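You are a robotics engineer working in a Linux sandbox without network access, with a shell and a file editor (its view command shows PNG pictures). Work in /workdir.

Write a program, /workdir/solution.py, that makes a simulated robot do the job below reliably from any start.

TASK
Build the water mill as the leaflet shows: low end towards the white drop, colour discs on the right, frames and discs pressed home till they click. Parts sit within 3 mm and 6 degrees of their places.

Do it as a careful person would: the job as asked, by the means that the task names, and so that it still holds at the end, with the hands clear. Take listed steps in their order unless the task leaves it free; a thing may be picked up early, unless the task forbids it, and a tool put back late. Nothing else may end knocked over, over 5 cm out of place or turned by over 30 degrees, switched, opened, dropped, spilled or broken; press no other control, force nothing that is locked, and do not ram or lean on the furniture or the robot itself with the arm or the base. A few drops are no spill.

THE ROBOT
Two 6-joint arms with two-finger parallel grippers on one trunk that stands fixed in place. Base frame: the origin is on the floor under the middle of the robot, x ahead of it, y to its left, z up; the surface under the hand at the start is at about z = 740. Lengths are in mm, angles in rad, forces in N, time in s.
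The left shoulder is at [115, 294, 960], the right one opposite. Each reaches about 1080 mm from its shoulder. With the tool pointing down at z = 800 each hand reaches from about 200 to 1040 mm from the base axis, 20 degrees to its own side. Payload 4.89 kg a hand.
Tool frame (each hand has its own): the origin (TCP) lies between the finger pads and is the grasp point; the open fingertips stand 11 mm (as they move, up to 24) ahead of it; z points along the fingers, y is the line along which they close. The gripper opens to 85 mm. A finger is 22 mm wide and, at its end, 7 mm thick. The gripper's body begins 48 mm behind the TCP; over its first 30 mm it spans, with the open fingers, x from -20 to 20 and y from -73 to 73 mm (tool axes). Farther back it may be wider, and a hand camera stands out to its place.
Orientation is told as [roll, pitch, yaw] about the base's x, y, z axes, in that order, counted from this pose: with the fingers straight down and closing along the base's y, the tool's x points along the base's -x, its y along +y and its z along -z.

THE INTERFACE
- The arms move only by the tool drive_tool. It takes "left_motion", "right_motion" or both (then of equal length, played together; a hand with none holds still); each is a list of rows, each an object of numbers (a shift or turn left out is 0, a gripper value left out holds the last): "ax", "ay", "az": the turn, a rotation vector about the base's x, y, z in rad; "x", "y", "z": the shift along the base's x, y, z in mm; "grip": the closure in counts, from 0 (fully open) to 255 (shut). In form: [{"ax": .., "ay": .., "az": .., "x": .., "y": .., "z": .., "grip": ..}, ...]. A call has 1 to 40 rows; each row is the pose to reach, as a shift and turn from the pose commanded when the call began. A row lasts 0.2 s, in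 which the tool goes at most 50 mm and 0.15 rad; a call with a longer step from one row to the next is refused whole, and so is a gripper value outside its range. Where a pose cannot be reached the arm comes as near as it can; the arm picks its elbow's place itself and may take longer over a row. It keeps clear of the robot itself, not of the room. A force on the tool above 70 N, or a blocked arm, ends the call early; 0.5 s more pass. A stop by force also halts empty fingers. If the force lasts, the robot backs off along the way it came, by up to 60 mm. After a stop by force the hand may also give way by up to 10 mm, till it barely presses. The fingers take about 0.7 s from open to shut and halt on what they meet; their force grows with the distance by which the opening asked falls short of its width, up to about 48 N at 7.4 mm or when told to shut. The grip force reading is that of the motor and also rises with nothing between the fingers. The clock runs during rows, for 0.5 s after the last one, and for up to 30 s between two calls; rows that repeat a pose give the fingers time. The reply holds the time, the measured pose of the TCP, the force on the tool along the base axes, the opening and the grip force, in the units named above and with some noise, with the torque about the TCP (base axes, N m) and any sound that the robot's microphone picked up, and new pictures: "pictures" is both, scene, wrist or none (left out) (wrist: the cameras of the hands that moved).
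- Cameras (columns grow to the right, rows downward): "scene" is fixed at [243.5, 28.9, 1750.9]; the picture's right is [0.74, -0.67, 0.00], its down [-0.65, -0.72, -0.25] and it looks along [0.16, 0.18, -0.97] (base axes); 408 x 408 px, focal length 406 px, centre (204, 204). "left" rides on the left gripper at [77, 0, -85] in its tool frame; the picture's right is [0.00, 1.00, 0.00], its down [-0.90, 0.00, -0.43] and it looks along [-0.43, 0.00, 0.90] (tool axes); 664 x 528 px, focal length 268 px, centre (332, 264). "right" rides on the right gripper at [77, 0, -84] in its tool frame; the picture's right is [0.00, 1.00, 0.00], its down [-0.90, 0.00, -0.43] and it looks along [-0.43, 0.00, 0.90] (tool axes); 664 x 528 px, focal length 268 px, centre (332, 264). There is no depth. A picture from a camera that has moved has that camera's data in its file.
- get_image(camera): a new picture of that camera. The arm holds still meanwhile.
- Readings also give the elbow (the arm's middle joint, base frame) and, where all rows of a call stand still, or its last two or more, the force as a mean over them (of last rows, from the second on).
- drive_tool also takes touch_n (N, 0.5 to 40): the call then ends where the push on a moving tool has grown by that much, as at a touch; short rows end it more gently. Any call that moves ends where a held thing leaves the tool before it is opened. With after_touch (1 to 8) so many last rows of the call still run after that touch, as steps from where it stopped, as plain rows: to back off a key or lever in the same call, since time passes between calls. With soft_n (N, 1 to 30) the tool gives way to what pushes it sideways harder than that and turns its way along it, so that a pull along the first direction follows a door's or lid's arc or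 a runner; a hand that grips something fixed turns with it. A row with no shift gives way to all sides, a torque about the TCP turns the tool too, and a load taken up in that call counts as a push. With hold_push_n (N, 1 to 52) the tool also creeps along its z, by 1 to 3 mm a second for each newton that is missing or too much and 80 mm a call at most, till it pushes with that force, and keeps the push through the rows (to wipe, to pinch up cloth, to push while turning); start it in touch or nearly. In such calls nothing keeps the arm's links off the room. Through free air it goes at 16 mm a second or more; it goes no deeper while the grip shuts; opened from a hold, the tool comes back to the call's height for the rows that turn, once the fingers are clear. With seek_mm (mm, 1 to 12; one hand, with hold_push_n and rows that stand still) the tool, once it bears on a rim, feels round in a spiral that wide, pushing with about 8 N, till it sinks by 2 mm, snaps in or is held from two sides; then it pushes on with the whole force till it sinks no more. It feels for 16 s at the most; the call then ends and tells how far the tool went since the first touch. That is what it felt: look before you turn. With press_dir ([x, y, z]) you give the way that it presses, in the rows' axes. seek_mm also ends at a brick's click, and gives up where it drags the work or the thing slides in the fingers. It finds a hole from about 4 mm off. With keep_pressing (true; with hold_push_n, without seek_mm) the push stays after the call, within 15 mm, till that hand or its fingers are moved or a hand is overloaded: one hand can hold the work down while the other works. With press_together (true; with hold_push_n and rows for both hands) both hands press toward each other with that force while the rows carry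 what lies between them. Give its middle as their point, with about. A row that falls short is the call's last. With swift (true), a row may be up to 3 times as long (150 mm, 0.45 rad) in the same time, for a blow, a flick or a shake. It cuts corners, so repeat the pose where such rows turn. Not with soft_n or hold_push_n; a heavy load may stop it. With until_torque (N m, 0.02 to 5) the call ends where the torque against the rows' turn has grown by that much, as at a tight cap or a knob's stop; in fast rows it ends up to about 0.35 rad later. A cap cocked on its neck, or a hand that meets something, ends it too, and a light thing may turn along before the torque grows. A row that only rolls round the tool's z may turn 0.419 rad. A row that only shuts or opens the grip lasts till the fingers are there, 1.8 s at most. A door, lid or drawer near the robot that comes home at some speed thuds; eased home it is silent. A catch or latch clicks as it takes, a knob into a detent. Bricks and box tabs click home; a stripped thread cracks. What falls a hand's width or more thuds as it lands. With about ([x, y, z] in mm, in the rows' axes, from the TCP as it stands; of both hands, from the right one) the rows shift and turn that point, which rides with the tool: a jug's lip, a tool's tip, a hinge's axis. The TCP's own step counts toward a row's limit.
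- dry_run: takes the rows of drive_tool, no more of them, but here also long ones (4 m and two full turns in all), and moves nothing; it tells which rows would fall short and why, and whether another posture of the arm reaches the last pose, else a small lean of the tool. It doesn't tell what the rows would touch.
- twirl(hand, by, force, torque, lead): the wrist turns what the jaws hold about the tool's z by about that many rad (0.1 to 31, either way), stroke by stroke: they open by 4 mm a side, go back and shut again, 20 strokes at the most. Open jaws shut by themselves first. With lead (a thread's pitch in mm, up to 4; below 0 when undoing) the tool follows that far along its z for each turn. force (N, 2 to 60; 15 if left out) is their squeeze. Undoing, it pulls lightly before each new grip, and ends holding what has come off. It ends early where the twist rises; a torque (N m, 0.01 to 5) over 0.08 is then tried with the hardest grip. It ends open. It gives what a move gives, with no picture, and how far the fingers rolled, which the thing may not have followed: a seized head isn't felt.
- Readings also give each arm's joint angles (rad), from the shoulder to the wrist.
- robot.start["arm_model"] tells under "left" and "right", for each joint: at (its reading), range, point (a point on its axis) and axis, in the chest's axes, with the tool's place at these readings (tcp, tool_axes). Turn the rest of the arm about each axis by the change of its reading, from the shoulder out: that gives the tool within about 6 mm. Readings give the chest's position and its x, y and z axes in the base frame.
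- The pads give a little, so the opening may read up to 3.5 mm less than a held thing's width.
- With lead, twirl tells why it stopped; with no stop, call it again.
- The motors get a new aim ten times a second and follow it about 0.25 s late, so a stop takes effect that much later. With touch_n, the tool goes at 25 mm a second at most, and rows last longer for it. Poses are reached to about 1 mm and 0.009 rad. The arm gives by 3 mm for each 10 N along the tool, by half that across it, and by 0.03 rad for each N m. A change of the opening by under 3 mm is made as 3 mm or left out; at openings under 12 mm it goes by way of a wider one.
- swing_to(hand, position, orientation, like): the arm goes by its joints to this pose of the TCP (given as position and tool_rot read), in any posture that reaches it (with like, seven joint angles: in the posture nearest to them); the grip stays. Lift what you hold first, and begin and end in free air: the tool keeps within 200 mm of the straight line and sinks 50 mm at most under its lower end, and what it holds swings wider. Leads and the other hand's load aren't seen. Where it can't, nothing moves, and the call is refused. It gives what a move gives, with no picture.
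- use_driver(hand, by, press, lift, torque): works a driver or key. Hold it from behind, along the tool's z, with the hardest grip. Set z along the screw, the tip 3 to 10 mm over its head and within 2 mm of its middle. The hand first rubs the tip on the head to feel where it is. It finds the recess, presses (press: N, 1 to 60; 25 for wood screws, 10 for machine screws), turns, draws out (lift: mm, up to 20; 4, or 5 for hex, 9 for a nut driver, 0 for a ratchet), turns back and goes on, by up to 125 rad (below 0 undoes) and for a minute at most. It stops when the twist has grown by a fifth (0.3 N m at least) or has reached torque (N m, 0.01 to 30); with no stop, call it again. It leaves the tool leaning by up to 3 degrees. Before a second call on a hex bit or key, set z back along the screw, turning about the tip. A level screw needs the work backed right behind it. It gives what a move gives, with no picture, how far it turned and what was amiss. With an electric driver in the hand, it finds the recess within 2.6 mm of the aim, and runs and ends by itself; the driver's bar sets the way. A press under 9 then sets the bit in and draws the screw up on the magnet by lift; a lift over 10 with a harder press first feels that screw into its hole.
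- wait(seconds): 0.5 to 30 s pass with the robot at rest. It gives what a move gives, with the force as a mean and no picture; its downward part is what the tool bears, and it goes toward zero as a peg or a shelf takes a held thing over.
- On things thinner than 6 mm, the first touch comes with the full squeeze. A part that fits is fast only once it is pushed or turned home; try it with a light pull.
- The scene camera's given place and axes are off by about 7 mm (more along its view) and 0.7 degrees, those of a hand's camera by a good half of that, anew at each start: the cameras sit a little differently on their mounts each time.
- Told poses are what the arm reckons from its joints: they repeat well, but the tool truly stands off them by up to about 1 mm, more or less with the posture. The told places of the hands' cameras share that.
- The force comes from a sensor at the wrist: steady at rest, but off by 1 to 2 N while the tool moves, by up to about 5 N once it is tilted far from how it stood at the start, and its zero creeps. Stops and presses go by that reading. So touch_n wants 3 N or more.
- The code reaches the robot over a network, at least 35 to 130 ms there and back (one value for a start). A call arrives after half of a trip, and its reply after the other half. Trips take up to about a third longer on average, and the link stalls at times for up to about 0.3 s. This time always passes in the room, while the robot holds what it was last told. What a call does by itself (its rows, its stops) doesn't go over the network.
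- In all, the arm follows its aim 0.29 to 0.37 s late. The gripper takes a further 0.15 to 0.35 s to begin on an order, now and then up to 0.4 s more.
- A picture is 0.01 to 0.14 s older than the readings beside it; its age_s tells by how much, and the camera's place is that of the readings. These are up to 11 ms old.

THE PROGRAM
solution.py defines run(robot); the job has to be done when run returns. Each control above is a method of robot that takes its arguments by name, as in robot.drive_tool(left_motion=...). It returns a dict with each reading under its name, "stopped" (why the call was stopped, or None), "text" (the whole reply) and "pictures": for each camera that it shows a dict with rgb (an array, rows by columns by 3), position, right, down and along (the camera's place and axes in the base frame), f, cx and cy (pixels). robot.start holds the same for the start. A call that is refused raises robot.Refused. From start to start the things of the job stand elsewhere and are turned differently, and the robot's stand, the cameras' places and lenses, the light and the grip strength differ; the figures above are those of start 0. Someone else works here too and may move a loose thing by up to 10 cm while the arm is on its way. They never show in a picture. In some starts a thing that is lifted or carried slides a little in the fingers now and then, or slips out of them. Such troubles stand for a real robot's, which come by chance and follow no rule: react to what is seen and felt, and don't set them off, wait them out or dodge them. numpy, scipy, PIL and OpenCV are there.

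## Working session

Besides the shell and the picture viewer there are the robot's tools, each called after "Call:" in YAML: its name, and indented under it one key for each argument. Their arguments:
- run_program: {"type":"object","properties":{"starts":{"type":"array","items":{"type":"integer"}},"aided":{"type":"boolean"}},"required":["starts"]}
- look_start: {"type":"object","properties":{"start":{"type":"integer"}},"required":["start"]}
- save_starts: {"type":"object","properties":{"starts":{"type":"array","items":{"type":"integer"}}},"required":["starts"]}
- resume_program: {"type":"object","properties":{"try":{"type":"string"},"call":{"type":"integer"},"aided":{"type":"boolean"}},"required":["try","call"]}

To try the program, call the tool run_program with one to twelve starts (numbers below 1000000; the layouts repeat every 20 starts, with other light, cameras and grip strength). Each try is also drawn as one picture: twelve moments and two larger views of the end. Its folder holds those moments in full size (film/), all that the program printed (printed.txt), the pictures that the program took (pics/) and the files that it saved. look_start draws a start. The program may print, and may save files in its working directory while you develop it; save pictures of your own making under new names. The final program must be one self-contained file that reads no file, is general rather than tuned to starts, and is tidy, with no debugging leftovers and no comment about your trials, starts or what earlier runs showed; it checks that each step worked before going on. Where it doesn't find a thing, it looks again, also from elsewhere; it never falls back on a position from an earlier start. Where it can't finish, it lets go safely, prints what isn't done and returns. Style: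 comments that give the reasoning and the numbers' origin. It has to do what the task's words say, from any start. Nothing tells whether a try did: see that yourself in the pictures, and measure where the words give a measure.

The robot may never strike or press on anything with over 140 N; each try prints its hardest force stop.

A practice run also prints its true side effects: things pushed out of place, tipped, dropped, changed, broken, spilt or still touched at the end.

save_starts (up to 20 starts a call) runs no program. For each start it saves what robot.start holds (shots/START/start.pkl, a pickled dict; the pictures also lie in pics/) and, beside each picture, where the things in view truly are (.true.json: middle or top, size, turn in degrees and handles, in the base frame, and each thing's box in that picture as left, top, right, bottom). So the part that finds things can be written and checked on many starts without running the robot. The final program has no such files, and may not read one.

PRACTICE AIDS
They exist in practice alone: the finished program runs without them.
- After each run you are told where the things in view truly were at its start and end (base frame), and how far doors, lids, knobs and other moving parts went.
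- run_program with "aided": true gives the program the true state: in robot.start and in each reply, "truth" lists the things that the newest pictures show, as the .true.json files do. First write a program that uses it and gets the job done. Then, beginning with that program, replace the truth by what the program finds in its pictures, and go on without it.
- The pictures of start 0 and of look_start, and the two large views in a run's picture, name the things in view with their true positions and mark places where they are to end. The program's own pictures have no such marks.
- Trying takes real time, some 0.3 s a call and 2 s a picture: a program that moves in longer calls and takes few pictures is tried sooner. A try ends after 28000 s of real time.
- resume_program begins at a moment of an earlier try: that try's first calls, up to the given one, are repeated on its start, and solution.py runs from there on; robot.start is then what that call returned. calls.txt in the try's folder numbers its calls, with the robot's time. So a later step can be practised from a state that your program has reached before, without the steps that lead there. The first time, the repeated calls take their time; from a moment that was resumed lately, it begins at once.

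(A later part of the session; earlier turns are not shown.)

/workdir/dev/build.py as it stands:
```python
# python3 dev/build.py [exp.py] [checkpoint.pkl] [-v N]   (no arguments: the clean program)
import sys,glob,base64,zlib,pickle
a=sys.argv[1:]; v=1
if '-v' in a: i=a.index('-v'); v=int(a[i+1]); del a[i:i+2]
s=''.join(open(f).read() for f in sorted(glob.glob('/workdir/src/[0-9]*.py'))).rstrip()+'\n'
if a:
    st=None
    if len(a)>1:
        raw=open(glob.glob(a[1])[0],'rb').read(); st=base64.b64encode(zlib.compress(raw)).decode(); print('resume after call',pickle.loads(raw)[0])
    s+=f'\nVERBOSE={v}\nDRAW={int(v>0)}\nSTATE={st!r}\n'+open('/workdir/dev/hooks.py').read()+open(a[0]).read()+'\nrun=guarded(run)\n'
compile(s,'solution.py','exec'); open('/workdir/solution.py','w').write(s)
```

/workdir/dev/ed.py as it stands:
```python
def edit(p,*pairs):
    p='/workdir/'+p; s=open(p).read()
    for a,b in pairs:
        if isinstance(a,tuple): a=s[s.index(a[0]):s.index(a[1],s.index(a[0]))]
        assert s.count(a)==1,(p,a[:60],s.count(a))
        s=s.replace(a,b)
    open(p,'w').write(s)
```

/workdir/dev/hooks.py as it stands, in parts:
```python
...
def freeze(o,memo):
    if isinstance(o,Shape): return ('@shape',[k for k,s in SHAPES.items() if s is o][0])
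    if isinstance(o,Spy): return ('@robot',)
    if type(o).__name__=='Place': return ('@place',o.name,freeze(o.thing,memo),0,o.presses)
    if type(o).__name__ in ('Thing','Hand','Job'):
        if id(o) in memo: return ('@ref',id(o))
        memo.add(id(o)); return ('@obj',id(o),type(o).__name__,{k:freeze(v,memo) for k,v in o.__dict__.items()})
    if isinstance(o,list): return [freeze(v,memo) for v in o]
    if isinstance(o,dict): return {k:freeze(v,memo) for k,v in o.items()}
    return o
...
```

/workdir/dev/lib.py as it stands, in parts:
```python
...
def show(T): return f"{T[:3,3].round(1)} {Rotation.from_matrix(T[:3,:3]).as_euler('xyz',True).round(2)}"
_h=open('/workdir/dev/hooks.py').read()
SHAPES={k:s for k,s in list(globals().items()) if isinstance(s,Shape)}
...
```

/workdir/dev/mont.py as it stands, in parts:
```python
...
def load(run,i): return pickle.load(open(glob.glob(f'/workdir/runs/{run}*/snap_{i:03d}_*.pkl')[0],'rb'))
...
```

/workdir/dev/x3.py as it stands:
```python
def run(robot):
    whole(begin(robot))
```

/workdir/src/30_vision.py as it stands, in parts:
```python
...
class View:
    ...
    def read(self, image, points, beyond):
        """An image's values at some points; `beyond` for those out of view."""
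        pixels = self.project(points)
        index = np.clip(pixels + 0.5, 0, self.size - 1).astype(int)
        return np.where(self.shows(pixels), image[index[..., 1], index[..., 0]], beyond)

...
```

Call:
run_program:
  starts: [60,61,62,63,64,65]

```text
start 60: the program ran to its end; ended at 350 s after 208 calls; force stops 0; side effects: none; picture: runs/044_start60/film.png
truly, at the start (base frame, mm): mill basin middle [511.0, 165.0, 753.0], turned -91.0 degrees; paddle wheel middle [604.0, -105.0, 787.0], turned 93.0 degrees; paddle wheel middle [504.0, -104.0, 787.0], turned 93.0 degrees; yellow bridge middle [536.0, 365.0, 773.0], turned 4.0 degrees; orange hopper middle [408.0, -29.0, 784.0], turned -91.0 degrees; hopper strainer middle [408.0, -159.0, 763.0], turned -88.0 degrees; side frame middle [529.0, 521.0, 836.0], turned -86.0 degrees; colour disc middle [389.0, 476.0, 753.0], turned -61.0 degrees; side frame middle [532.0, 464.0, 836.0], turned -86.0 degrees; colour disc middle [395.0, 376.0, 753.0], turned -36.0 degrees; frame tray middle [488.0, 427.0, 752.0], turned -86.0 degrees; wheel tray middle [512.0, -96.0, 753.0], turned -91.0 degrees; water mill leaflet middle [824.0, 190.0, 873.0], turned -92.0 degrees
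truly, at the end (base frame, mm): mill basin middle [514.0, 164.0, 753.0], turned -91.0 degrees; paddle wheel middle [543.0, 156.0, 891.0], turned -1.0 degrees; paddle wheel middle [474.0, 156.0, 816.0], turned 179.0 degrees; yellow bridge middle [536.0, 365.0, 773.0], turned 4.0 degrees; orange hopper middle [408.0, -29.0, 784.0], turned -91.0 degrees; hopper strainer middle [408.0, -159.0, 763.0], turned -88.0 degrees; side frame middle [527.0, 216.0, 835.0], turned -91.0 degrees; colour disc middle [389.0, 476.0, 753.0], turned -61.0 degrees; side frame middle [525.0, 112.0, 835.0], turned -91.0 degrees; colour disc middle [395.0, 376.0, 753.0], turned -36.0 degrees; mini oven door middle [527.0, -561.0, 1053.0], turned to -0.0 degrees (shut 0.0, open 88.0); frame tray middle [488.0, 427.0, 752.0], turned -86.0 degrees
truly, parts that move: mini oven door turns from 0 (shut) to 88 (open) degrees: -0 at the start, -0 to -0 on the way, -0 at the end
#15 INJECT basin [92. -4.]
#24 Setback: there is no way to the first frame's place.
#117 INJECT wheel [-22. -40.]
#121 Setback: the wheel is not where it was.
#160 INJECT wheel [ -4. -41.]
#181 INJECT disc [ 48. -37.]
#184 Setback: the disc is not where it was.
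#208 Not done: the lower disc is not in its place; the upper disc is not in its place; the bridge is not in its place; the hopper is not in its place; the strainer is not in its place.
after #208, mill 5: PicklingError("Can't pickle <class '<run_path>.Shape'>: import of module '<run_path>' failed")

start 61: the program ran to its end; ended at 667 s after 377 calls; force stops 0; side effects: none; picture: runs/044_start61/film.png
truly, at the start (base frame, mm): mill basin middle [552.0, 149.0, 753.0], turned 95.0 degrees; paddle wheel middle [693.0, -123.0, 787.0], turned 97.0 degrees; paddle wheel middle [593.0, -128.0, 787.0], turned 97.0 degrees; yellow bridge middle [672.0, 363.0, 773.0], turned 3.0 degrees; orange hopper middle [492.0, -61.0, 784.0], turned -87.0 degrees; hopper strainer middle [502.0, -191.0, 763.0], turned -84.0 degrees; side frame middle [666.0, 519.0, 836.0], turned -87.0 degrees; colour disc middle [526.0, 475.0, 753.0], turned -62.0 degrees; side frame middle [669.0, 462.0, 836.0], turned -87.0 degrees; colour disc middle [532.0, 375.0, 753.0], turned -37.0 degrees; wheel tray middle [601.0, -120.0, 753.0], turned -87.0 degrees; frame tray middle [624.0, 425.0, 752.0], turned -87.0 degrees; water mill leaflet middle [966.0, 63.0, 873.0], turned -95.0 degrees
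truly, at the end (base frame, mm): mill basin middle [555.0, 147.0, 753.0], turned 96.0 degrees; paddle wheel middle [524.0, 151.0, 891.0], turned 6.0 degrees; paddle wheel middle [593.0, 158.0, 816.0], turned -174.0 degrees; yellow bridge middle [522.0, 143.0, 936.0], turned 96.0 degrees; orange hopper middle [547.0, 145.0, 982.0], turned 96.0 degrees; hopper strainer middle [546.0, 145.0, 1020.0], turned 96.0 degrees; side frame middle [537.0, 197.0, 835.0], turned 96.0 degrees; colour disc middle [517.0, 215.0, 891.0], turned -174.0 degrees; side frame middle [548.0, 94.0, 835.0], turned 96.0 degrees; colour disc middle [586.0, 223.0, 816.0], turned 6.0 degrees; mini oven door middle [677.0, -561.0, 1053.0], turned to -0.0 degrees (shut 0.0, open 88.0)
truly, parts that move: mini oven door turns from 0 (shut) to 88 (open) degrees: -0 at the start, -0 to -0 on the way, -0 at the end
#14 INJECT basin [ 30. -21.]
#26 Setback: the mill is not where it was.
#117 INJECT wheel [ -8. -38.]
#160 INJECT disc [31.  4.]
#233 INJECT bridge [18. 22.]
#246 Setback: the bridge has left the fingers.
#279 Setback: the bridge is not where it was.
#377 The mill is built.

start 62: the program ran to its end; ended at 513 s after 295 calls; force stops 0; side effects: none; picture: runs/044_start62/film.png
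truly, at the start (base frame, mm): mill basin middle [621.0, 365.0, 753.0], turned -92.0 degrees; paddle wheel middle [710.0, 70.0, 787.0], turned 94.0 degrees; paddle wheel middle [610.0, 69.0, 787.0], turned 94.0 degrees; yellow bridge middle [655.0, 560.0, 773.0], turned -3.0 degrees; orange hopper middle [512.0, 142.0, 784.0], turned -89.0 degrees; hopper strainer middle [515.0, 12.0, 763.0], turned -86.0 degrees; side frame middle [664.0, 716.0, 836.0], turned -93.0 degrees; colour disc middle [521.0, 685.0, 753.0], turned -68.0 degrees; side frame middle [662.0, 659.0, 836.0], turned -93.0 degrees; colour disc middle [516.0, 586.0, 753.0], turned -43.0 degrees; wheel tray middle [618.0, 78.0, 753.0], turned -89.0 degrees; mini oven door middle [677.0, -361.0, 1053.0], turned to -0.0 degrees (shut 0.0, open 88.0); frame tray middle [613.0, 626.0, 752.0], turned -93.0 degrees
truly, at the end (base frame, mm): mill basin middle [625.0, 364.0, 753.0], turned -91.0 degrees; paddle wheel middle [654.0, 356.0, 891.0], turned -1.0 degrees; paddle wheel middle [585.0, 357.0, 816.0], turned 178.0 degrees; yellow bridge middle [658.0, 364.0, 936.0], turned -91.0 degrees; orange hopper middle [633.0, 365.0, 982.0], turned -91.0 degrees; hopper strainer middle [634.0, 364.0, 1020.0], turned 89.0 degrees; side frame middle [638.0, 416.0, 835.0], turned -91.0 degrees; colour disc middle [653.0, 292.0, 891.0], turned 179.0 degrees; side frame middle [636.0, 312.0, 835.0], turned -91.0 degrees; colour disc middle [583.0, 292.0, 816.0], turned 178.0 degrees; mini oven door middle [677.0, -361.0, 1053.0], turned to -0.0 degrees (shut 0.0, open 88.0)
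truly, parts that move: mini oven door turns from 0 (shut) to 88 (open) degrees: -0 at the start, -0 to -0 on the way, -0 at the end
#15 INJECT basin [ 32. -27.]
#238 INJECT strainer [26. 68.]
#242 Setback: the strainer is not where it was.
#295 The mill is built.

start 63: the program ran to its end; ended at 564 s after 309 calls; force stops 0; side effects: none; picture: runs/044_start63/film.png
truly, at the start (base frame, mm): mill basin middle [576.0, 363.0, 753.0], turned -92.0 degrees; paddle wheel middle [749.0, 95.0, 787.0], turned 95.0 degrees; paddle wheel middle [650.0, 92.0, 787.0], turned 95.0 degrees; yellow bridge middle [636.0, 564.0, 773.0], turned -1.0 degrees; orange hopper middle [551.0, 163.0, 784.0], turned -88.0 degrees; hopper strainer middle [556.0, 33.0, 763.0], turned -85.0 degrees; side frame middle [641.0, 720.0, 836.0], turned -91.0 degrees; colour disc middle [498.0, 686.0, 753.0], turned -66.0 degrees; side frame middle [640.0, 663.0, 836.0], turned -91.0 degrees; colour disc middle [496.0, 586.0, 753.0], turned -41.0 degrees; frame tray middle [592.0, 629.0, 752.0], turned -91.0 degrees; wheel tray middle [657.0, 101.0, 753.0], turned -88.0 degrees
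truly, at the end (base frame, mm): mill basin middle [579.0, 364.0, 753.0], turned -92.0 degrees; paddle wheel middle [608.0, 354.0, 891.0], turned -3.0 degrees; paddle wheel middle [539.0, 357.0, 816.0], turned 177.0 degrees; yellow bridge middle [612.0, 362.0, 936.0], turned -92.0 degrees; orange hopper middle [587.0, 364.0, 982.0], turned -93.0 degrees; hopper strainer middle [588.0, 363.0, 1020.0], turned -93.0 degrees; side frame middle [593.0, 415.0, 835.0], turned -93.0 degrees; colour disc middle [606.0, 290.0, 891.0], turned 177.0 degrees; side frame middle [589.0, 311.0, 835.0], turned -92.0 degrees; colour disc middle [536.0, 293.0, 816.0], turned 177.0 degrees; mini oven door middle [677.0, -361.0, 1053.0], turned to -0.0 degrees (shut 0.0, open 88.0)
truly, parts that move: mini oven door turns from 0 (shut) to 88 (open) degrees: -0 at the start, -0 to -0 on the way, -0 at the end
#14 INJECT basin [-93.  -4.]
#77 INJECT wheel [-15.  35.]
#100 INJECT wheel [21. 19.]
#122 INJECT disc [  8. -28.]
#169 INJECT disc [23. 22.]
#214 INJECT bridge [-32. -15.]
#258 Setback: the strainer is not where it was.
#309 The mill is built.

start 64: the program ran to its end; ended at 462 s after 273 calls; force stops 0; side effects: none; picture: runs/044_start64/film.png
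truly, at the start (base frame, mm): mill basin middle [568.0, 155.0, 753.0], turned -90.0 degrees; paddle wheel middle [653.0, -107.0, 787.0], turned 93.0 degrees; paddle wheel middle [553.0, -106.0, 787.0], turned 93.0 degrees; yellow bridge middle [638.0, 340.0, 773.0], turned -1.0 degrees; orange hopper middle [456.0, -32.0, 784.0], turned -90.0 degrees; hopper strainer middle [457.0, -162.0, 763.0], turned -87.0 degrees; side frame middle [642.0, 496.0, 836.0], turned -91.0 degrees; colour disc middle [500.0, 461.0, 753.0], turned -66.0 degrees; side frame middle [641.0, 439.0, 836.0], turned -91.0 degrees; colour disc middle [498.0, 361.0, 753.0], turned -41.0 degrees; wheel tray middle [561.0, -98.0, 753.0], turned -90.0 degrees; frame tray middle [594.0, 405.0, 752.0], turned -91.0 degrees; water mill leaflet middle [921.0, 126.0, 873.0], turned -86.0 degrees
truly, at the end (base frame, mm): mill basin middle [572.0, 154.0, 753.0], turned -90.0 degrees; paddle wheel middle [601.0, 146.0, 891.0], turned 179.0 degrees; paddle wheel middle [531.0, 147.0, 816.0], turned 180.0 degrees; yellow bridge middle [604.0, 155.0, 936.0], turned -91.0 degrees; orange hopper middle [579.0, 156.0, 982.0], turned 89.0 degrees; hopper strainer middle [457.0, -162.0, 763.0], turned -87.0 degrees; side frame middle [584.0, 206.0, 835.0], turned -90.0 degrees; colour disc middle [600.0, 82.0, 891.0], turned 179.0 degrees; side frame middle [583.0, 102.0, 835.0], turned -90.0 degrees; colour disc middle [531.0, 83.0, 816.0], turned 180.0 degrees; mini oven door middle [627.0, -561.0, 1053.0], turned to -0.0 degrees (shut 0.0, open 88.0)
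truly, parts that move: mini oven door turns from 0 (shut) to 88 (open) degrees: -0 at the start, -0 to -0 on the way, -0 at the end
#14 INJECT basin [-43. -28.]
#117 INJECT disc [-2. 28.]
#165 INJECT disc [ -5. -26.]
#244 INJECT strainer [-2. 82.]
#248 Setback: the strainer is not where it was.
#273 Not done: the strainer is not in its place.
after #273, mill 9: PicklingError("Can't pickle <class '<run_path>.Shape'>: import of module '<run_path>' failed")

start 65: the program ran to its end; ended at 576 s after 326 calls; force stops 0; side effects: none; picture: runs/044_start65/film.png
truly, at the start (base frame, mm): mill basin middle [518.0, 155.0, 753.0], turned -90.0 degrees; paddle wheel middle [653.0, -107.0, 787.0], turned 96.0 degrees; paddle wheel middle [553.0, -112.0, 787.0], turned 96.0 degrees; yellow bridge middle [593.0, 359.0, 773.0], turned 4.0 degrees; orange hopper middle [453.0, -43.0, 784.0], turned -88.0 degrees; hopper strainer middle [460.0, -173.0, 763.0], turned -85.0 degrees; side frame middle [584.0, 515.0, 836.0], turned -86.0 degrees; colour disc middle [445.0, 468.0, 753.0], turned -61.0 degrees; side frame middle [588.0, 458.0, 836.0], turned -86.0 degrees; colour disc middle [452.0, 368.0, 753.0], turned -36.0 degrees; wheel tray middle [560.0, -103.0, 753.0], turned -88.0 degrees; frame tray middle [544.0, 420.0, 752.0], turned -86.0 degrees; water mill leaflet middle [866.0, 101.0, 873.0], turned -90.0 degrees
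truly, at the end (base frame, mm): mill basin middle [520.0, 154.0, 753.0], turned -90.0 degrees; paddle wheel middle [550.0, 146.0, 891.0], turned -179.0 degrees; paddle wheel middle [479.0, 146.0, 816.0], turned 1.0 degrees; yellow bridge middle [552.0, 154.0, 936.0], turned -89.0 degrees; orange hopper middle [527.0, 154.0, 982.0], turned 91.0 degrees; hopper strainer middle [460.0, -173.0, 763.0], turned -85.0 degrees; side frame middle [532.0, 206.0, 835.0], turned -89.0 degrees; colour disc middle [550.0, 81.0, 891.0], turned -179.0 degrees; side frame middle [532.0, 102.0, 835.0], turned -89.0 degrees; colour disc middle [480.0, 81.0, 816.0], turned -179.0 degrees; mini oven door middle [577.0, -561.0, 1053.0], turned to -0.0 degrees (shut 0.0, open 88.0)
truly, parts that move: mini oven door turns from 0 (shut) to 88 (open) degrees: -0 at the start, -0 to -0 on the way, -0 at the end
#14 INJECT basin [20. 30.]
#80 INJECT wheel [19. 44.]
#84 Setback: the wheel is not where it was.
#124 INJECT wheel [ 6. 56.]
#128 Setback: the wheel is not where it was.
#167 INJECT disc [ 22. -21.]
#248 INJECT bridge [28.  5.]
#270 INJECT hopper [ 12. -45.]
#297 INJECT strainer [75. 58.]
#301 Setback: the strainer is not where it was.
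#326 Not done: the strainer is not in its place.
after #326, mill 9: PicklingError("Can't pickle <class '<run_path>.Shape'>: import of module '<run_path>' failed")
```

```bash
cd /workdir && python3 - <<'EOF'
exec(open('dev/ed.py').read())
edit('dev/hooks.py',("    if isinstance(o,list): return [freeze(v,memo) for v in o]","    if isinstance(o,(list,tuple)): return [freeze(v,memo) for v in o]"))
EOF
sed -n '/INJECT bridge/,/===== hopper/p' runs/044_start61/log.txt | cut -c1-190 | grep -v "fit basin" | head -90; echo; sed -n '/===== strainer/,$p' runs/044_start63/log.txt | cut -c1-190| grep -v "fit basin" | head -50; grep -n "strainer" runs/044_start63/log.txt | head -5
```

```text
INJECT bridge [18. 22.]
#235 t397.1 l 6r g105  p[691.5, 361.3, 856.1] F[-0.6, 0.4, 0.0] M[-0.04, -0.09, 0.03] o50.0  
#236 look left
   fit bridge sup 0.08 n 320 dx [ 2.53 -1.12 -0.03] [-0.02  0.03  0.1 ] -> [690.  389.4 745. ] [-0.02  0.03 95.12]
   search bridge [(0.93, [672.0, 362.0, 745.0], 93), (0.93, [672.0, 362.0, 745.0], 93), (0.93, [672.0, 362.0, 745.0], 93)]
#238 t403.9 l 20r g105  p[603.7, 347.3, 1006.7] F[-0.4, 0.5, 0.0] M[-0.06, -0.05, 0.03] o50.0  
#239 t407.8 l 16r g105  p[673.4, 337.3, 856.5] F[0.5, 0.4, 0.7] M[-0.05, 0.07, 0.03] o49.7  
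#240 look left
   fit bridge sup 0.83 n 259 dx [1.49 0.34 0.31] [ 0.04 -0.14  0.22] -> [671.9 363.6 745.3] [ 0.04 -0.14 93.56]
   search bridge [(0.86, [672.0, 364.0, 745.0], 94), (0.83, [672.0, 364.0, 745.0], 94), (0.83, [672.0, 364.0, 745.0], 94)]
#241 t409.7 l 2r  p[673.1, 338.2, 846.7] F[0.4, 0.3, 0.1] M[-0.03, 0.05, 0.01] o49.7  
#242 t411.9 l 7r {'touch_n': 8} p[673.3, 338.2, 812.0] F[0.1, 0.0, 0.7] M[0.01, 0.02, 0.02] o50.0  
#243 t413.7 l 2r g255  p[673.2, 338.1, 811.8] F[-0.3, 0.0, 1.0] M[0.06, -0.06, 0.03] o33.8  
   TAKE bridge [671.8 363.6 745.3] [ 0.03 -0.12 93.6 ] lean in part 0 dir [ 0.  0. -1.] world [-0.  0. -1.] w34
#244 t415.4 l 5r  p[673.3, 338.0, 836.9] F[-0.1, 0.6, -1.0] M[-0.09, 0.0, 0.02] o33.8  
#246 t418.8 l 20r  p[673.2, 338.3, 988.4] F[0.4, 0.3, -0.1] M[-0.03, 0.05, 0.01] o23.0 stopped in row 5 (left hand): the held thing left the tool; the commanded pose is now the measured one 
Setback: the bridge has left the fingers.
#248 t423.5 l 18r  p[447.2, 145.7, 1110.5] F[0.4, 0.2, 0.1] M[-0.03, 0.07, 0.02] o0.0  
#249 t425.7 l 2r g0  p[447.2, 145.6, 1110.5] F[0.2, 0.0, 0.2] M[0.01, 0.05, 0.02] o85.3  
#250 look left
#252 t428.0 l 6r  p[457.7, 42.4, 1071.7] F[-0.5, 0.2, 0.7] M[-0.01, -0.05, 0.02] o85.3  
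#253 look left
#255 t432.6 l 17r  p[554.0, 177.3, 1052.7] F[0.3, -0.4, -0.6] M[0.1, 0.06, 0.02] o85.3  
#256 look left
   search tray [(0.91, [603.0, -120.0, 741.0], 4), (0.9, [603.0, -120.0, 741.0], 4), (0.88, [603.0, -120.0, 741.0], 4)]
   search tray [(0.9, [624.0, 422.0, 741.0], 3), (0.9, [624.0, 422.0, 741.0], 3), (0.9, [624.0, 423.0, 741.0], 3)]
   fit wheel sup 0.71 n 287 dx [-0.33 -0.3  -2.46] [ 0.54  0.   -0.1 ] -> [595.2 152.1 812.1] [   0.46    0.2  -173.91]
   fit wheel sup 0.77 n 528 dx [-0.08  0.53  0.63] [ 0.68  0.   -0.08] -> [525.  143.5 890.4] [   0.57   15.22 -173.9 ]
#258 t441.0 l 12r  p[597.1, 319.8, 970.0] F[-0.3, -0.1, 0.7] M[-0.01, -0.02, 0.02] o85.3  
#259 look left
#261 t445.2 l 15r  p[629.5, 257.6, 964.5] F[0.7, -0.1, -0.4] M[0.05, 0.11, 0.04] o85.3  
#262 look left
#264 t450.3 l 20r  p[621.8, 319.9, 972.8] F[-0.6, -0.1, 0.7] M[0.01, -0.07, 0.01] o85.3  
#265 t452.7 l 8r  p[618.7, 341.4, 976.2] F[-0.2, 0.3, 0.3] M[-0.05, -0.02, 0.0] o85.3  
#266 look left
   search bridge [(0.9, [679.0, 343.0, 745.0], 93), (0.9, [679.0, 343.0, 745.0], 93), (0.9, [679.0, 343.0, 745.0], 93)]
   RECOGNISED bridge 3 views near [661. 331. 781.] [678.4 342.  745. ] [ 0.  0. 93.]
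   fit hopper sup 0.97 n 210 dx [ 0.42  0.28 -0.56] [0.05 0.06 0.7 ] -> [492.3 -60.5 747.4] [0.05 0.06 3.88]
   fit strainer sup 1.00 n 134 dx [-0.58  0.72  0.4 ] [-0.04 -0.08  0.17] -> [ 503.1 -190.4  745.4] [-0.04 -0.08  6.9 ]
== checkpoint 266 after call 266
===== bridge cpu 61
#268 t458.7 l 2r g105  p[618.7, 341.4, 976.1] F[-0.4, 0.2, 0.5] M[-0.03, -0.05, 0.02] o50.0  
#269 t463.4 l 20r g105  p[619.1, 326.9, 1056.5] F[-0.4, 0.6, 0.0] M[-0.09, -0.05, 0.02] o50.0  
#270 t467.4 l 16r g105  p[679.1, 321.9, 857.8] F[0.2, 0.6, 1.1] M[-0.05, 0.04, 0.02] o50.0  
#271 look left
   fit bridge sup 0.95 n 228 dx [0.8  0.94 0.31] [ 0.   -0.15 -0.11] -> [677.4 342.7 745.3] [ 0.   -0.15 92.88]
#272 t468.8 l 2r  p[678.3, 322.4, 848.7] F[0.2, 0.8, 0.9] M[-0.07, 0.02, 0.02] o50.0  
#273 t471.1 l 8r {'touch_n': 8} p[678.5, 322.4, 813.3] F[-0.2, 1.1, 0.6] M[-0.12, -0.01, 0.04] o50.0  
#274 t472.9 l 2r g255  p[678.4, 322.4, 813.3] F[0.0, 1.1, 0.5] M[-0.12, 0.02, 0.04] o0.0  
#275 t474.7 l 2r g105  p[678.4, 322.4, 813.2] F[-0.3, 0.9, 0.5] M[-0.1, -0.03, 0.05] o49.7  
#276 t476.2 l 4r  p[678.2, 322.5, 858.7] F[0.2, 0.2, 0.1] M[-0.02, 0.02, 0.01] o49.7  
#278 t477.7 l 2r g105  p[678.2, 322.5, 858.7] F[-0.2, 0.4, 0.0] M[-0.05, -0.03, 0.02] o49.7  
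#279 look left
   fit bridge sup 0.05 n 226 dx [ 2.35 -0.24 -0.01] [-0.01 -0.    1.6 ] -> [677.5 345.1 745. ] [-0.01  0.   94.48]
   search bridge [(0.48, [639.0, 343.0, 745.0], -86), (0.27, [679.0, 386.0, 745.0], 94)]
Setback: the bridge is not where it was.
#281 t483.4 l 20r  p[468.3, 162.4, 1168.9] F[-0.4, 0.3, 0.9] M[-0.04, -0.03, 0.02] o49.7  
#282 t485.3 l 6r  p[449.2, 147.2, 1109.1] F[-0.1, 0.3, 0.6] M[-0.04, -0.01, 0.01] o49.7  
#283 t487.1 l 2r g0  p[449.3, 147.2, 1109.1] F[0.1, 0.1, 0.8] M[-0.01, 0.03, 0.02] o85.3  
#284 look left
#286 t489.4 l 6r  p[459.5, 44.3, 1070.7] F[-0.4, 0.7, 0.9] M[-0.08, -0.05, 0.01] o85.3  
#287 look left
#289 t493.9 l 17r  p[555.0, 179.6, 1051.2] F[0.6, 0.1, -0.2] M[0.02, 0.07, 0.02] o85.3  
#290 look left
   search tray [(0.98, [604.0, -120.0, 740.0], 4), (0.9, [603.0, -120.0, 741.0], 4), (0.8, [602.0, -120.0, 741.0], 4)]
   search tray [(0.87, [624.0, 423.0, 741.0], 3), (0.87, [625.0, 423.0, 741.0], 3), (0.87, [624.0, 423.0, 741.0], 3)]
   fit wheel sup 0.75 n 281 dx [-0.02 -0.12 -1.84] [ 0.42  0.   -0.18] -> [594.9 151.9 812.7] [   0.35    0.21 -173.96]
   fit wheel sup 0.75 n 533 dx [-0.16  0.49  0.52] [ 0.64  0.   -0.1 ] -> [525.  143.5 890.3] [   0.53   15.24 -173.9 ]
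#292 t501.4 l 12r  p[613.0, 331.5, 962.2] F[-0.7, -0.1, 0.7] M[-0.01, -0.08, 0.04] o85.3  
#293 look left
#295 t505.4 l 15r  p[645.5, 269.0, 955.9] F[0.6, 0.1, 0.2] M[-0.03, 0.1, 0.04] o85.3  
#296 look left
#298 t510.6 l 20r  p[637.8, 331.7, 965.0] F[0.0, 0.1, 0.3] M[-0.03, -0.01, 0.01] o85.3  
#299 t512.9 l 8r  p[635.2, 352.9, 967.8] F[-0.2, 0.1, 0.2] M[-0.03, -0.04, 0.02] o85.3  
#300 look left
   search bridge [(0.89, [638.0, 382.0, 745.0], 94), (0.89, [638.0, 382.0, 745.0], 94), (0.65, [640.0, 343.0, 745.0], -86)]
   RECOGNISED bridge 3 views near [677. 343. 773.] [637.3 381.9 745. ] [ 0.    0.   94.12]
   fit hopper sup 0.99 n 210 dx [ 0.01 -0.19 -0.56] [0.02 0.07 0.22] -> [492.3 -60.7 747.4] [0.02 0.07 4.1 ]
   fit strainer sup 0.98 n 134 dx [ 0.15 -0.2   0.36] [-0.03 -0.07  0.12] -> [ 503.3 -190.6  745.4] [-0.03 -0.07  7.02]
== checkpoint 300 after call 300
===== bridge cpu 72
#302 t519.1 l 2r g105  p[635.2, 352.9, 967.8] F[-0.5, 0.5, 0.0] M[-0.09, -0.1, 0.0] o50.4  
#303 t523.8 l 20r g105  p[638.2, 356.4, 875.4] F[0.1, 0.7, 0.4] M[-0.1, -0.01, 0.01] o50.4  
#304 t525.6 l 5r g105  p[638.7, 356.8, 856.2] F[0.0, 0.9, 0.4] M[-0.13, 0.0, 0.03] o50.4  
#305 look left
   fit bridge sup 0.89 n 259 dx [0.99 0.31 0.32] [ 0.08 -0.14 -0.01] -> [636.9 382.9 745.3] [ 0.08 -0.14 94.11]
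#306 t527.0 l 2r  p[638.7, 357.7, 846.8] F[0.2, 0.2, 0.5] M[-0.02, 0.0, 0.01] o50.4  
#307 t529.3 l 8r {'touch_n': 8} p[638.9, 357.8, 811.9] F[0.3, 1.2, 0.1] M[-0.17, 0.02, 0.02] o50.4  
#308 t531.1 l 2r g255  p[638.9, 357.8, 811.9] F[0.4, 0.5, 0.3] M[-0.13, -0.01, 0.01] o33.8  
   TAKE bridge [636.9 382.9 745.3] [ 0.08 -0.14 94.11] lean in part 0 dir [ 0.  0. -1.] world [-0.  0. -1.] w34

===== strainer cpu 49
#256 t462.3 l 2r g153  p[587.1, 363.2, 1074.9] F[-0.4, 0.1, -0.4] M[-0.03, -0.07, -0.01] o33.6  
#257 t467.1 l 20r g153  p[551.7, 32.7, 829.9] F[-0.8, -0.6, -0.3] M[0.06, -0.11, 0.02] o33.6  
#258 look left
   fit strainer sup 0.21 n 375 dx [-1.93 -2.02  0.06] [ 0.01 -0.01 -2.19] -> [555.1  30.7 745.1] [ 0.01 -0.01  2.42]
   search strainer [(0.27, [552.0, 62.0, 745.0], 93), (0.1, [568.0, 62.0, 745.0], 171), (0.09, [538.0, 54.0, 745.0], 119)]
Setback: the strainer is not where it was.
#260 t472.4 l 17r  p[471.8, 363.2, 1110.4] F[-0.5, -1.1, -0.5] M[0.14, -0.1, 0.03] o33.6  
#261 t474.1 l 2r g0  p[471.9, 363.1, 1110.4] F[-0.4, -1.0, -0.6] M[0.12, -0.08, 0.03] o85.1  
#262 look left
#264 t476.6 l 6r  p[482.7, 260.6, 1072.4] F[0.1, -0.5, -0.6] M[0.04, -0.02, 0.04] o85.1  
#265 look left
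#267 t481.3 l 17r  p[578.1, 395.0, 1052.6] F[-1.2, -0.6, -0.4] M[0.08, -0.15, -0.08] o85.1  
#268 look left
   search tray [(0.99, [654.0, 101.0, 741.0], 2), (0.98, [654.0, 101.0, 741.0], 2), (0.98, [654.0, 101.0, 741.0], 2)]
   search tray [(0.76, [591.0, 629.0, 742.0], 0), (0.69, [589.0, 627.0, 742.0], -2), (0.66, [589.0, 626.0, 742.0], -2)]
   fit wheel sup 0.90 n 388 dx [-0.46 -0.25 -0.16] [-0.02  0.   -0.15] -> [539.4 364.9 815.2] [-0.13  0.09 -2.45]
   fit wheel sup 0.80 n 149 dx [ 0.19 -0.54 -1.38] [-0.23 -0.   -0.61] -> [610.2 362.  889.3] [-0.32  0.09 -2.94]
   fit bridge sup 0.93 n 465 dx [-0.02 -0.19  0.38] [ 0.17  0.03 -0.03] -> [611.9 362.4 908.1] [ 0.06  0.13 -2.33]
   fit hopper sup 0.88 n 410 dx [-0.1   0.08  0.29] [-0.12  0.86 -0.33] -> [586.2 363.6 946.2] [-0.23  0.9  -2.65]
#270 t493.7 l 17r  p[508.6, 24.7, 928.8] F[-0.5, -0.6, 0.0] M[0.1, -0.04, 0.05] o85.1  
#271 look left
#273 t497.3 l 12r  p[556.9, 22.8, 935.0] F[-1.0, -0.5, -0.5] M[0.05, -0.15, -0.02] o85.1  
#274 look left
#276 t502.5 l 20r  p[532.3, 75.2, 928.9] F[0.1, -1.3, -0.4] M[0.15, -0.03, 0.04] o85.1  
#277 look left
   search strainer [(0.99, [573.0, 86.0, 745.0], 3), (0.46, [568.0, 86.0, 745.0], 174), (0.28, [552.0, 63.0, 745.0], 93)]
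   RECOGNISED strainer 3 views near [557.  33. 763.] [573.   85.4 745. ] [0.   0.   2.58]
== checkpoint 277 after call 277
===== strainer cpu 63
#279 t509.4 l 2r g153  p[532.3, 75.2, 928.8] F[-0.3, -1.4, -0.7] M[0.14, -0.08, 0.06] o34.0  
#280 t511.9 l 9r g153  p[562.7, 85.0, 831.0] F[-0.7, -1.5, -0.4] M[0.2, -0.09, 0.12] o34.0  
#281 look left
   fit strainer sup 0.99 n 329 dx [0.24 0.26 0.04] [ 0.01 -0.12 -0.03] -> [573.2  85.7 745. ] [ 0.01 -0.12  2.55]
#282 t513.5 l 2r  p[563.5, 85.4, 820.7] F[-0.5, -1.0, 0.0] M[0.13, -0.03, 0.08] o34.0  
#283 t515.7 l 7r {'touch_n': 8} p[563.7, 85.0, 786.2] F[-1.4, -1.2, 0.1] M[0.16, -0.14, 0.1] o34.0  
#284 t517.5 l 2r g255  p[563.6, 85.0, 786.2] F[-1.4, -0.9, -0.1] M[0.12, -0.15, 0.09] o14.1  
   TAKE strainer [573.2  85.7 745. ] [ 0.01 -0.12  2.55] lean in part 24 dir [ 0.41  0.   -0.91] world [ 0.41  0.02 -0.91] w14
#285 t519.2 l 5r  p[563.5, 85.3, 810.7] F[-0.7, -1.0, -0.8] M[0.12, -0.11, 0.05] o14.1  
#287 t524.2 l 19r  p[577.1, 363.5, 1078.7] F[-1.0, -1.5, -1.1] M[0.19, -0.18, 0.1] o14.1  
#288 look left
   fit strainer sup 0.99 n 311 dx [-0.07 -0.43 -0.47] [-0.05 -0.16 -0.38] -> [ 586.6  362.9 1038. ] [-0.05 -0.11 -2.04]
#289 t526.1 l 2r  p[579.2, 364.1, 1064.3] F[-0.8, -1.0, -0.4] M[0.12, -0.11, 0.11] o14.1  
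#290 look left
   fit strainer sup 1.00 n 311 dx [-0.11  0.05  0.35] [-0.    0.01 -0.07] -> [ 588.7  363.4 1023.3] [-0.28  0.31 -2.01]
#291 t528.2 l 2r  p[579.2, 363.9, 1060.7] F[-0.9, -1.1, -0.6] M[0.15, -0.12, 0.1] o14.1  
#292 t532.7 l 18r {'touch_n': 5} p[578.7, 364.1, 1043.2] F[-0.5, -1.2, 0.8] M[0.16, -0.07, 0.09] o14.1 stopped in row 18 (left hand): the force on the tool changed by as much as was asked; t
#293 look left
   fit strainer sup 1.00 n 180 dx [ 0.49 -0.24 -0.14] [ 0.02 -0.49  0.07] -> [ 588.1  363.3 1002.2] [-0.02 -0.29 -2.43]
#294 t535.2 l 2r g177  p[578.7, 364.1, 1043.2] F[-0.8, -1.3, -0.3] M[0.16, -0.1, 0.09] o25.6  
29:   search strainer [(1.0, [557.0, 33.0, 745.0], 5), (1.0, [557.0, 33.0, 745.0], 5), (0.83, [555.0, 60.0, 745.0], 5)]
33:   fit strainer sup 1.00 n 56 dx [ 0.25 -0.57  0.13] [-0.03 -0.03  0.01] -> [556.9  32.9 745.1] [-0.03 -0.03  4.62]
390:===== strainer cpu 49
394:   fit strainer sup 0.21 n 375 dx [-1.93 -2.02  0.06] [ 0.01 -0.01 -2.19] -> [555.1  30.7 745.1] [ 0.01 -0.01  2.42]
395:   search strainer [(0.27, [552.0, 62.0, 745.0], 93), (0.1, [568.0, 62.0, 745.0], 171), (0.09, [538.0, 54.0, 745.0], 119)]
```

```bash
cd /workdir && cat > dev/viewcp.py <<'EOF'
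# python3 dev/viewcp.py 44_60 184 -> /tmp/cp.pkl
import pickle,sys,glob
r,s=sys.argv[1].split('_'); n=int(sys.argv[2])
pic,name,st,truth=pickle.load(open(f'/workdir/runs/{int(r):03d}_start{s}/view_{n:03d}.pkl','rb'))
pickle.dump((n,st),open('/tmp/cp.pkl','wb'))
EOF
python3 dev/viewcp.py 44_65 301 && python3 dev/build.py dev/x3.py /tmp/cp.pkl;  sed -n '/INJECT strainer/,$p' runs/044_start65/log.txt | cut -c1-190 | grep -v "fit basin" | head -40
```

```text
resume after call 301
INJECT strainer [75. 58.]
#299 t527.5 l 2r g153  p[526.8, 155.2, 1067.4] F[-0.6, 0.6, -0.7] M[-0.09, -0.08, -0.02] o33.6  
#300 t531.9 l 18r g153  p[523.8, -119.5, 830.3] F[-1.9, 1.1, -0.6] M[-0.11, -0.22, -0.15] o33.6  
#301 look left
   fit strainer sup 0.07 n 219 dx [-1.56 -0.28 -0.06] [-0.01  0.   -6.59] -> [ 535.7 -114.   744.9] [-0.01  0.   20.92]
   search strainer []
Setback: the strainer is not where it was.
#303 t536.7 l 16r  p[412.3, 155.4, 1109.4] F[-1.3, 0.4, -1.1] M[-0.05, -0.2, -0.01] o33.6  
#304 t538.4 l 2r g0  p[412.4, 155.2, 1109.5] F[-1.4, 1.2, -1.0] M[-0.16, -0.2, -0.04] o85.1  
#305 look left
#307 t540.8 l 6r  p[423.4, 51.7, 1071.8] F[-1.7, 1.1, -1.7] M[-0.18, -0.26, 0.01] o85.1  
#308 look left
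#310 t545.4 l 17r  p[519.5, 186.9, 1052.5] F[-1.3, -0.3, 0.1] M[0.02, -0.16, -0.07] o85.1  
#311 look left
   search tray [(0.97, [560.0, -103.0, 741.0], 3), (0.97, [560.0, -103.0, 741.0], 3), (0.84, [560.0, -102.0, 741.0], 3)]
   search tray [(0.94, [546.0, 417.0, 741.0], 5), (0.94, [546.0, 418.0, 741.0], 5), (0.76, [546.0, 419.0, 741.0], 5)]
   fit wheel sup 0.93 n 425 dx [-0.8   0.02 -0.43] [-0.1  -0.    0.03] -> [479.3 154.2 815. ] [-0.01  0.11  0.88]
   fit wheel sup 0.83 n 143 dx [ 0.98  0.02 -1.78] [-0.13 -0.    0.65] -> [550.7 155.1 888.7] [ 0.14 15.09  1.57]
   fit bridge sup 0.94 n 544 dx [ 0.14  0.03 -0.07] [-0.03  0.01  0.05] -> [552.4 155.1 907.6] [0.06 0.12 0.91]
   fit hopper sup 0.87 n 439 dx [-0.51  0.02  0.26] [0.06 0.6  0.17] -> [526.4 154.7 946.3] [0.16 0.7  0.99]
#313 t559.4 l 17r  p[489.0, -120.7, 928.5] F[-1.4, 1.1, -0.8] M[-0.13, -0.21, -0.06] o85.1  
#314 look left
#316 t562.9 l 12r  p[536.8, -161.6, 929.0] F[-1.2, 0.3, 0.9] M[-0.08, -0.14, -0.06] o85.1  
#317 look left
#319 t568.2 l 20r  p[512.7, -70.6, 929.2] F[-1.6, 1.5, -1.8] M[-0.28, -0.26, 0.02] o85.1  
#320 t569.1 l 1r  p[512.8, -70.5, 928.1] F[-1.3, 1.5, -1.2] M[-0.25, -0.19, 0.02] o85.1  
#321 look left
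   RECOGNISED strainer 3 views near [ 537. -113.  763.] None
#323 t572.4 l 10r  p[405.3, -163.2, 933.0] F[-1.8, 1.4, -1.3] M[-0.18, -0.27, -0.09] o85.1  
#324 look left
#326 t576.4 l 14r  p[289.5, 379.8, 1119.9] F[-1.0, 1.0, -0.3] M[-0.14, -0.13, 0.0] o85.1  
Not done: the strainer is not in its place.
Traceback (most recent call last):
  File "solution.py", line 2352, in run
    try: f(robot)
         ~^^^^^^^
  File "solution.py", line 2405, in run
    whole(begin(robot))
    ~~~~~^^^^^^^^^^^^^^
  File "solution.py", line 2364, in whole
```

Call:
resume_program:
  try: "044_start65"
  call: 301

```text
start 65: the program ran to its end; ended at 646 s after 66 calls; force stops 0; side effects: none; picture: runs/045_start65/film.png
truly, at the start (base frame, mm): mill basin middle [518.0, 155.0, 753.0], turned -90.0 degrees; paddle wheel middle [653.0, -107.0, 787.0], turned 96.0 degrees; paddle wheel middle [553.0, -112.0, 787.0], turned 96.0 degrees; yellow bridge middle [593.0, 359.0, 773.0], turned 4.0 degrees; orange hopper middle [453.0, -43.0, 784.0], turned -88.0 degrees; hopper strainer middle [460.0, -173.0, 763.0], turned -85.0 degrees; side frame middle [584.0, 515.0, 836.0], turned -86.0 degrees; colour disc middle [445.0, 468.0, 753.0], turned -61.0 degrees; side frame middle [588.0, 458.0, 836.0], turned -86.0 degrees; colour disc middle [452.0, 368.0, 753.0], turned -36.0 degrees; wheel tray middle [560.0, -103.0, 753.0], turned -88.0 degrees; frame tray middle [544.0, 420.0, 752.0], turned -86.0 degrees; water mill leaflet middle [866.0, 101.0, 873.0], turned -90.0 degrees
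truly, at the end (base frame, mm): mill basin middle [520.0, 154.0, 753.0], turned -90.0 degrees; paddle wheel middle [550.0, 146.0, 891.0], turned -179.0 degrees; paddle wheel middle [479.0, 146.0, 816.0], turned 1.0 degrees; yellow bridge middle [552.0, 154.0, 936.0], turned -89.0 degrees; orange hopper middle [528.0, 154.0, 982.0], turned 91.0 degrees; hopper strainer middle [529.0, 155.0, 1020.0], turned 91.0 degrees; side frame middle [532.0, 206.0, 835.0], turned -89.0 degrees; colour disc middle [550.0, 81.0, 891.0], turned -179.0 degrees; side frame middle [532.0, 102.0, 835.0], turned -89.0 degrees; colour disc middle [480.0, 81.0, 816.0], turned -179.0 degrees; mini oven door middle [577.0, -561.0, 1053.0], turned to -0.0 degrees (shut 0.0, open 88.0)
truly, parts that move: mini oven door turns from 0 (shut) to 88 (open) degrees: -0 at the start, -0 to -0 on the way, -0 at the end
#304 Setback: the strainer is not where it was.
#367 The mill is built.
```

```bash
cd /workdir && rm -rf /tmp/src_v45 && cp -r src /tmp/src_v45 && python3 dev/build.py dev/x3.py && df -h /workdir | tail -1 && du -sh runs
```

```text
/dev/vda        252G  7.4G   74G  10% /
6.0G	runs
```

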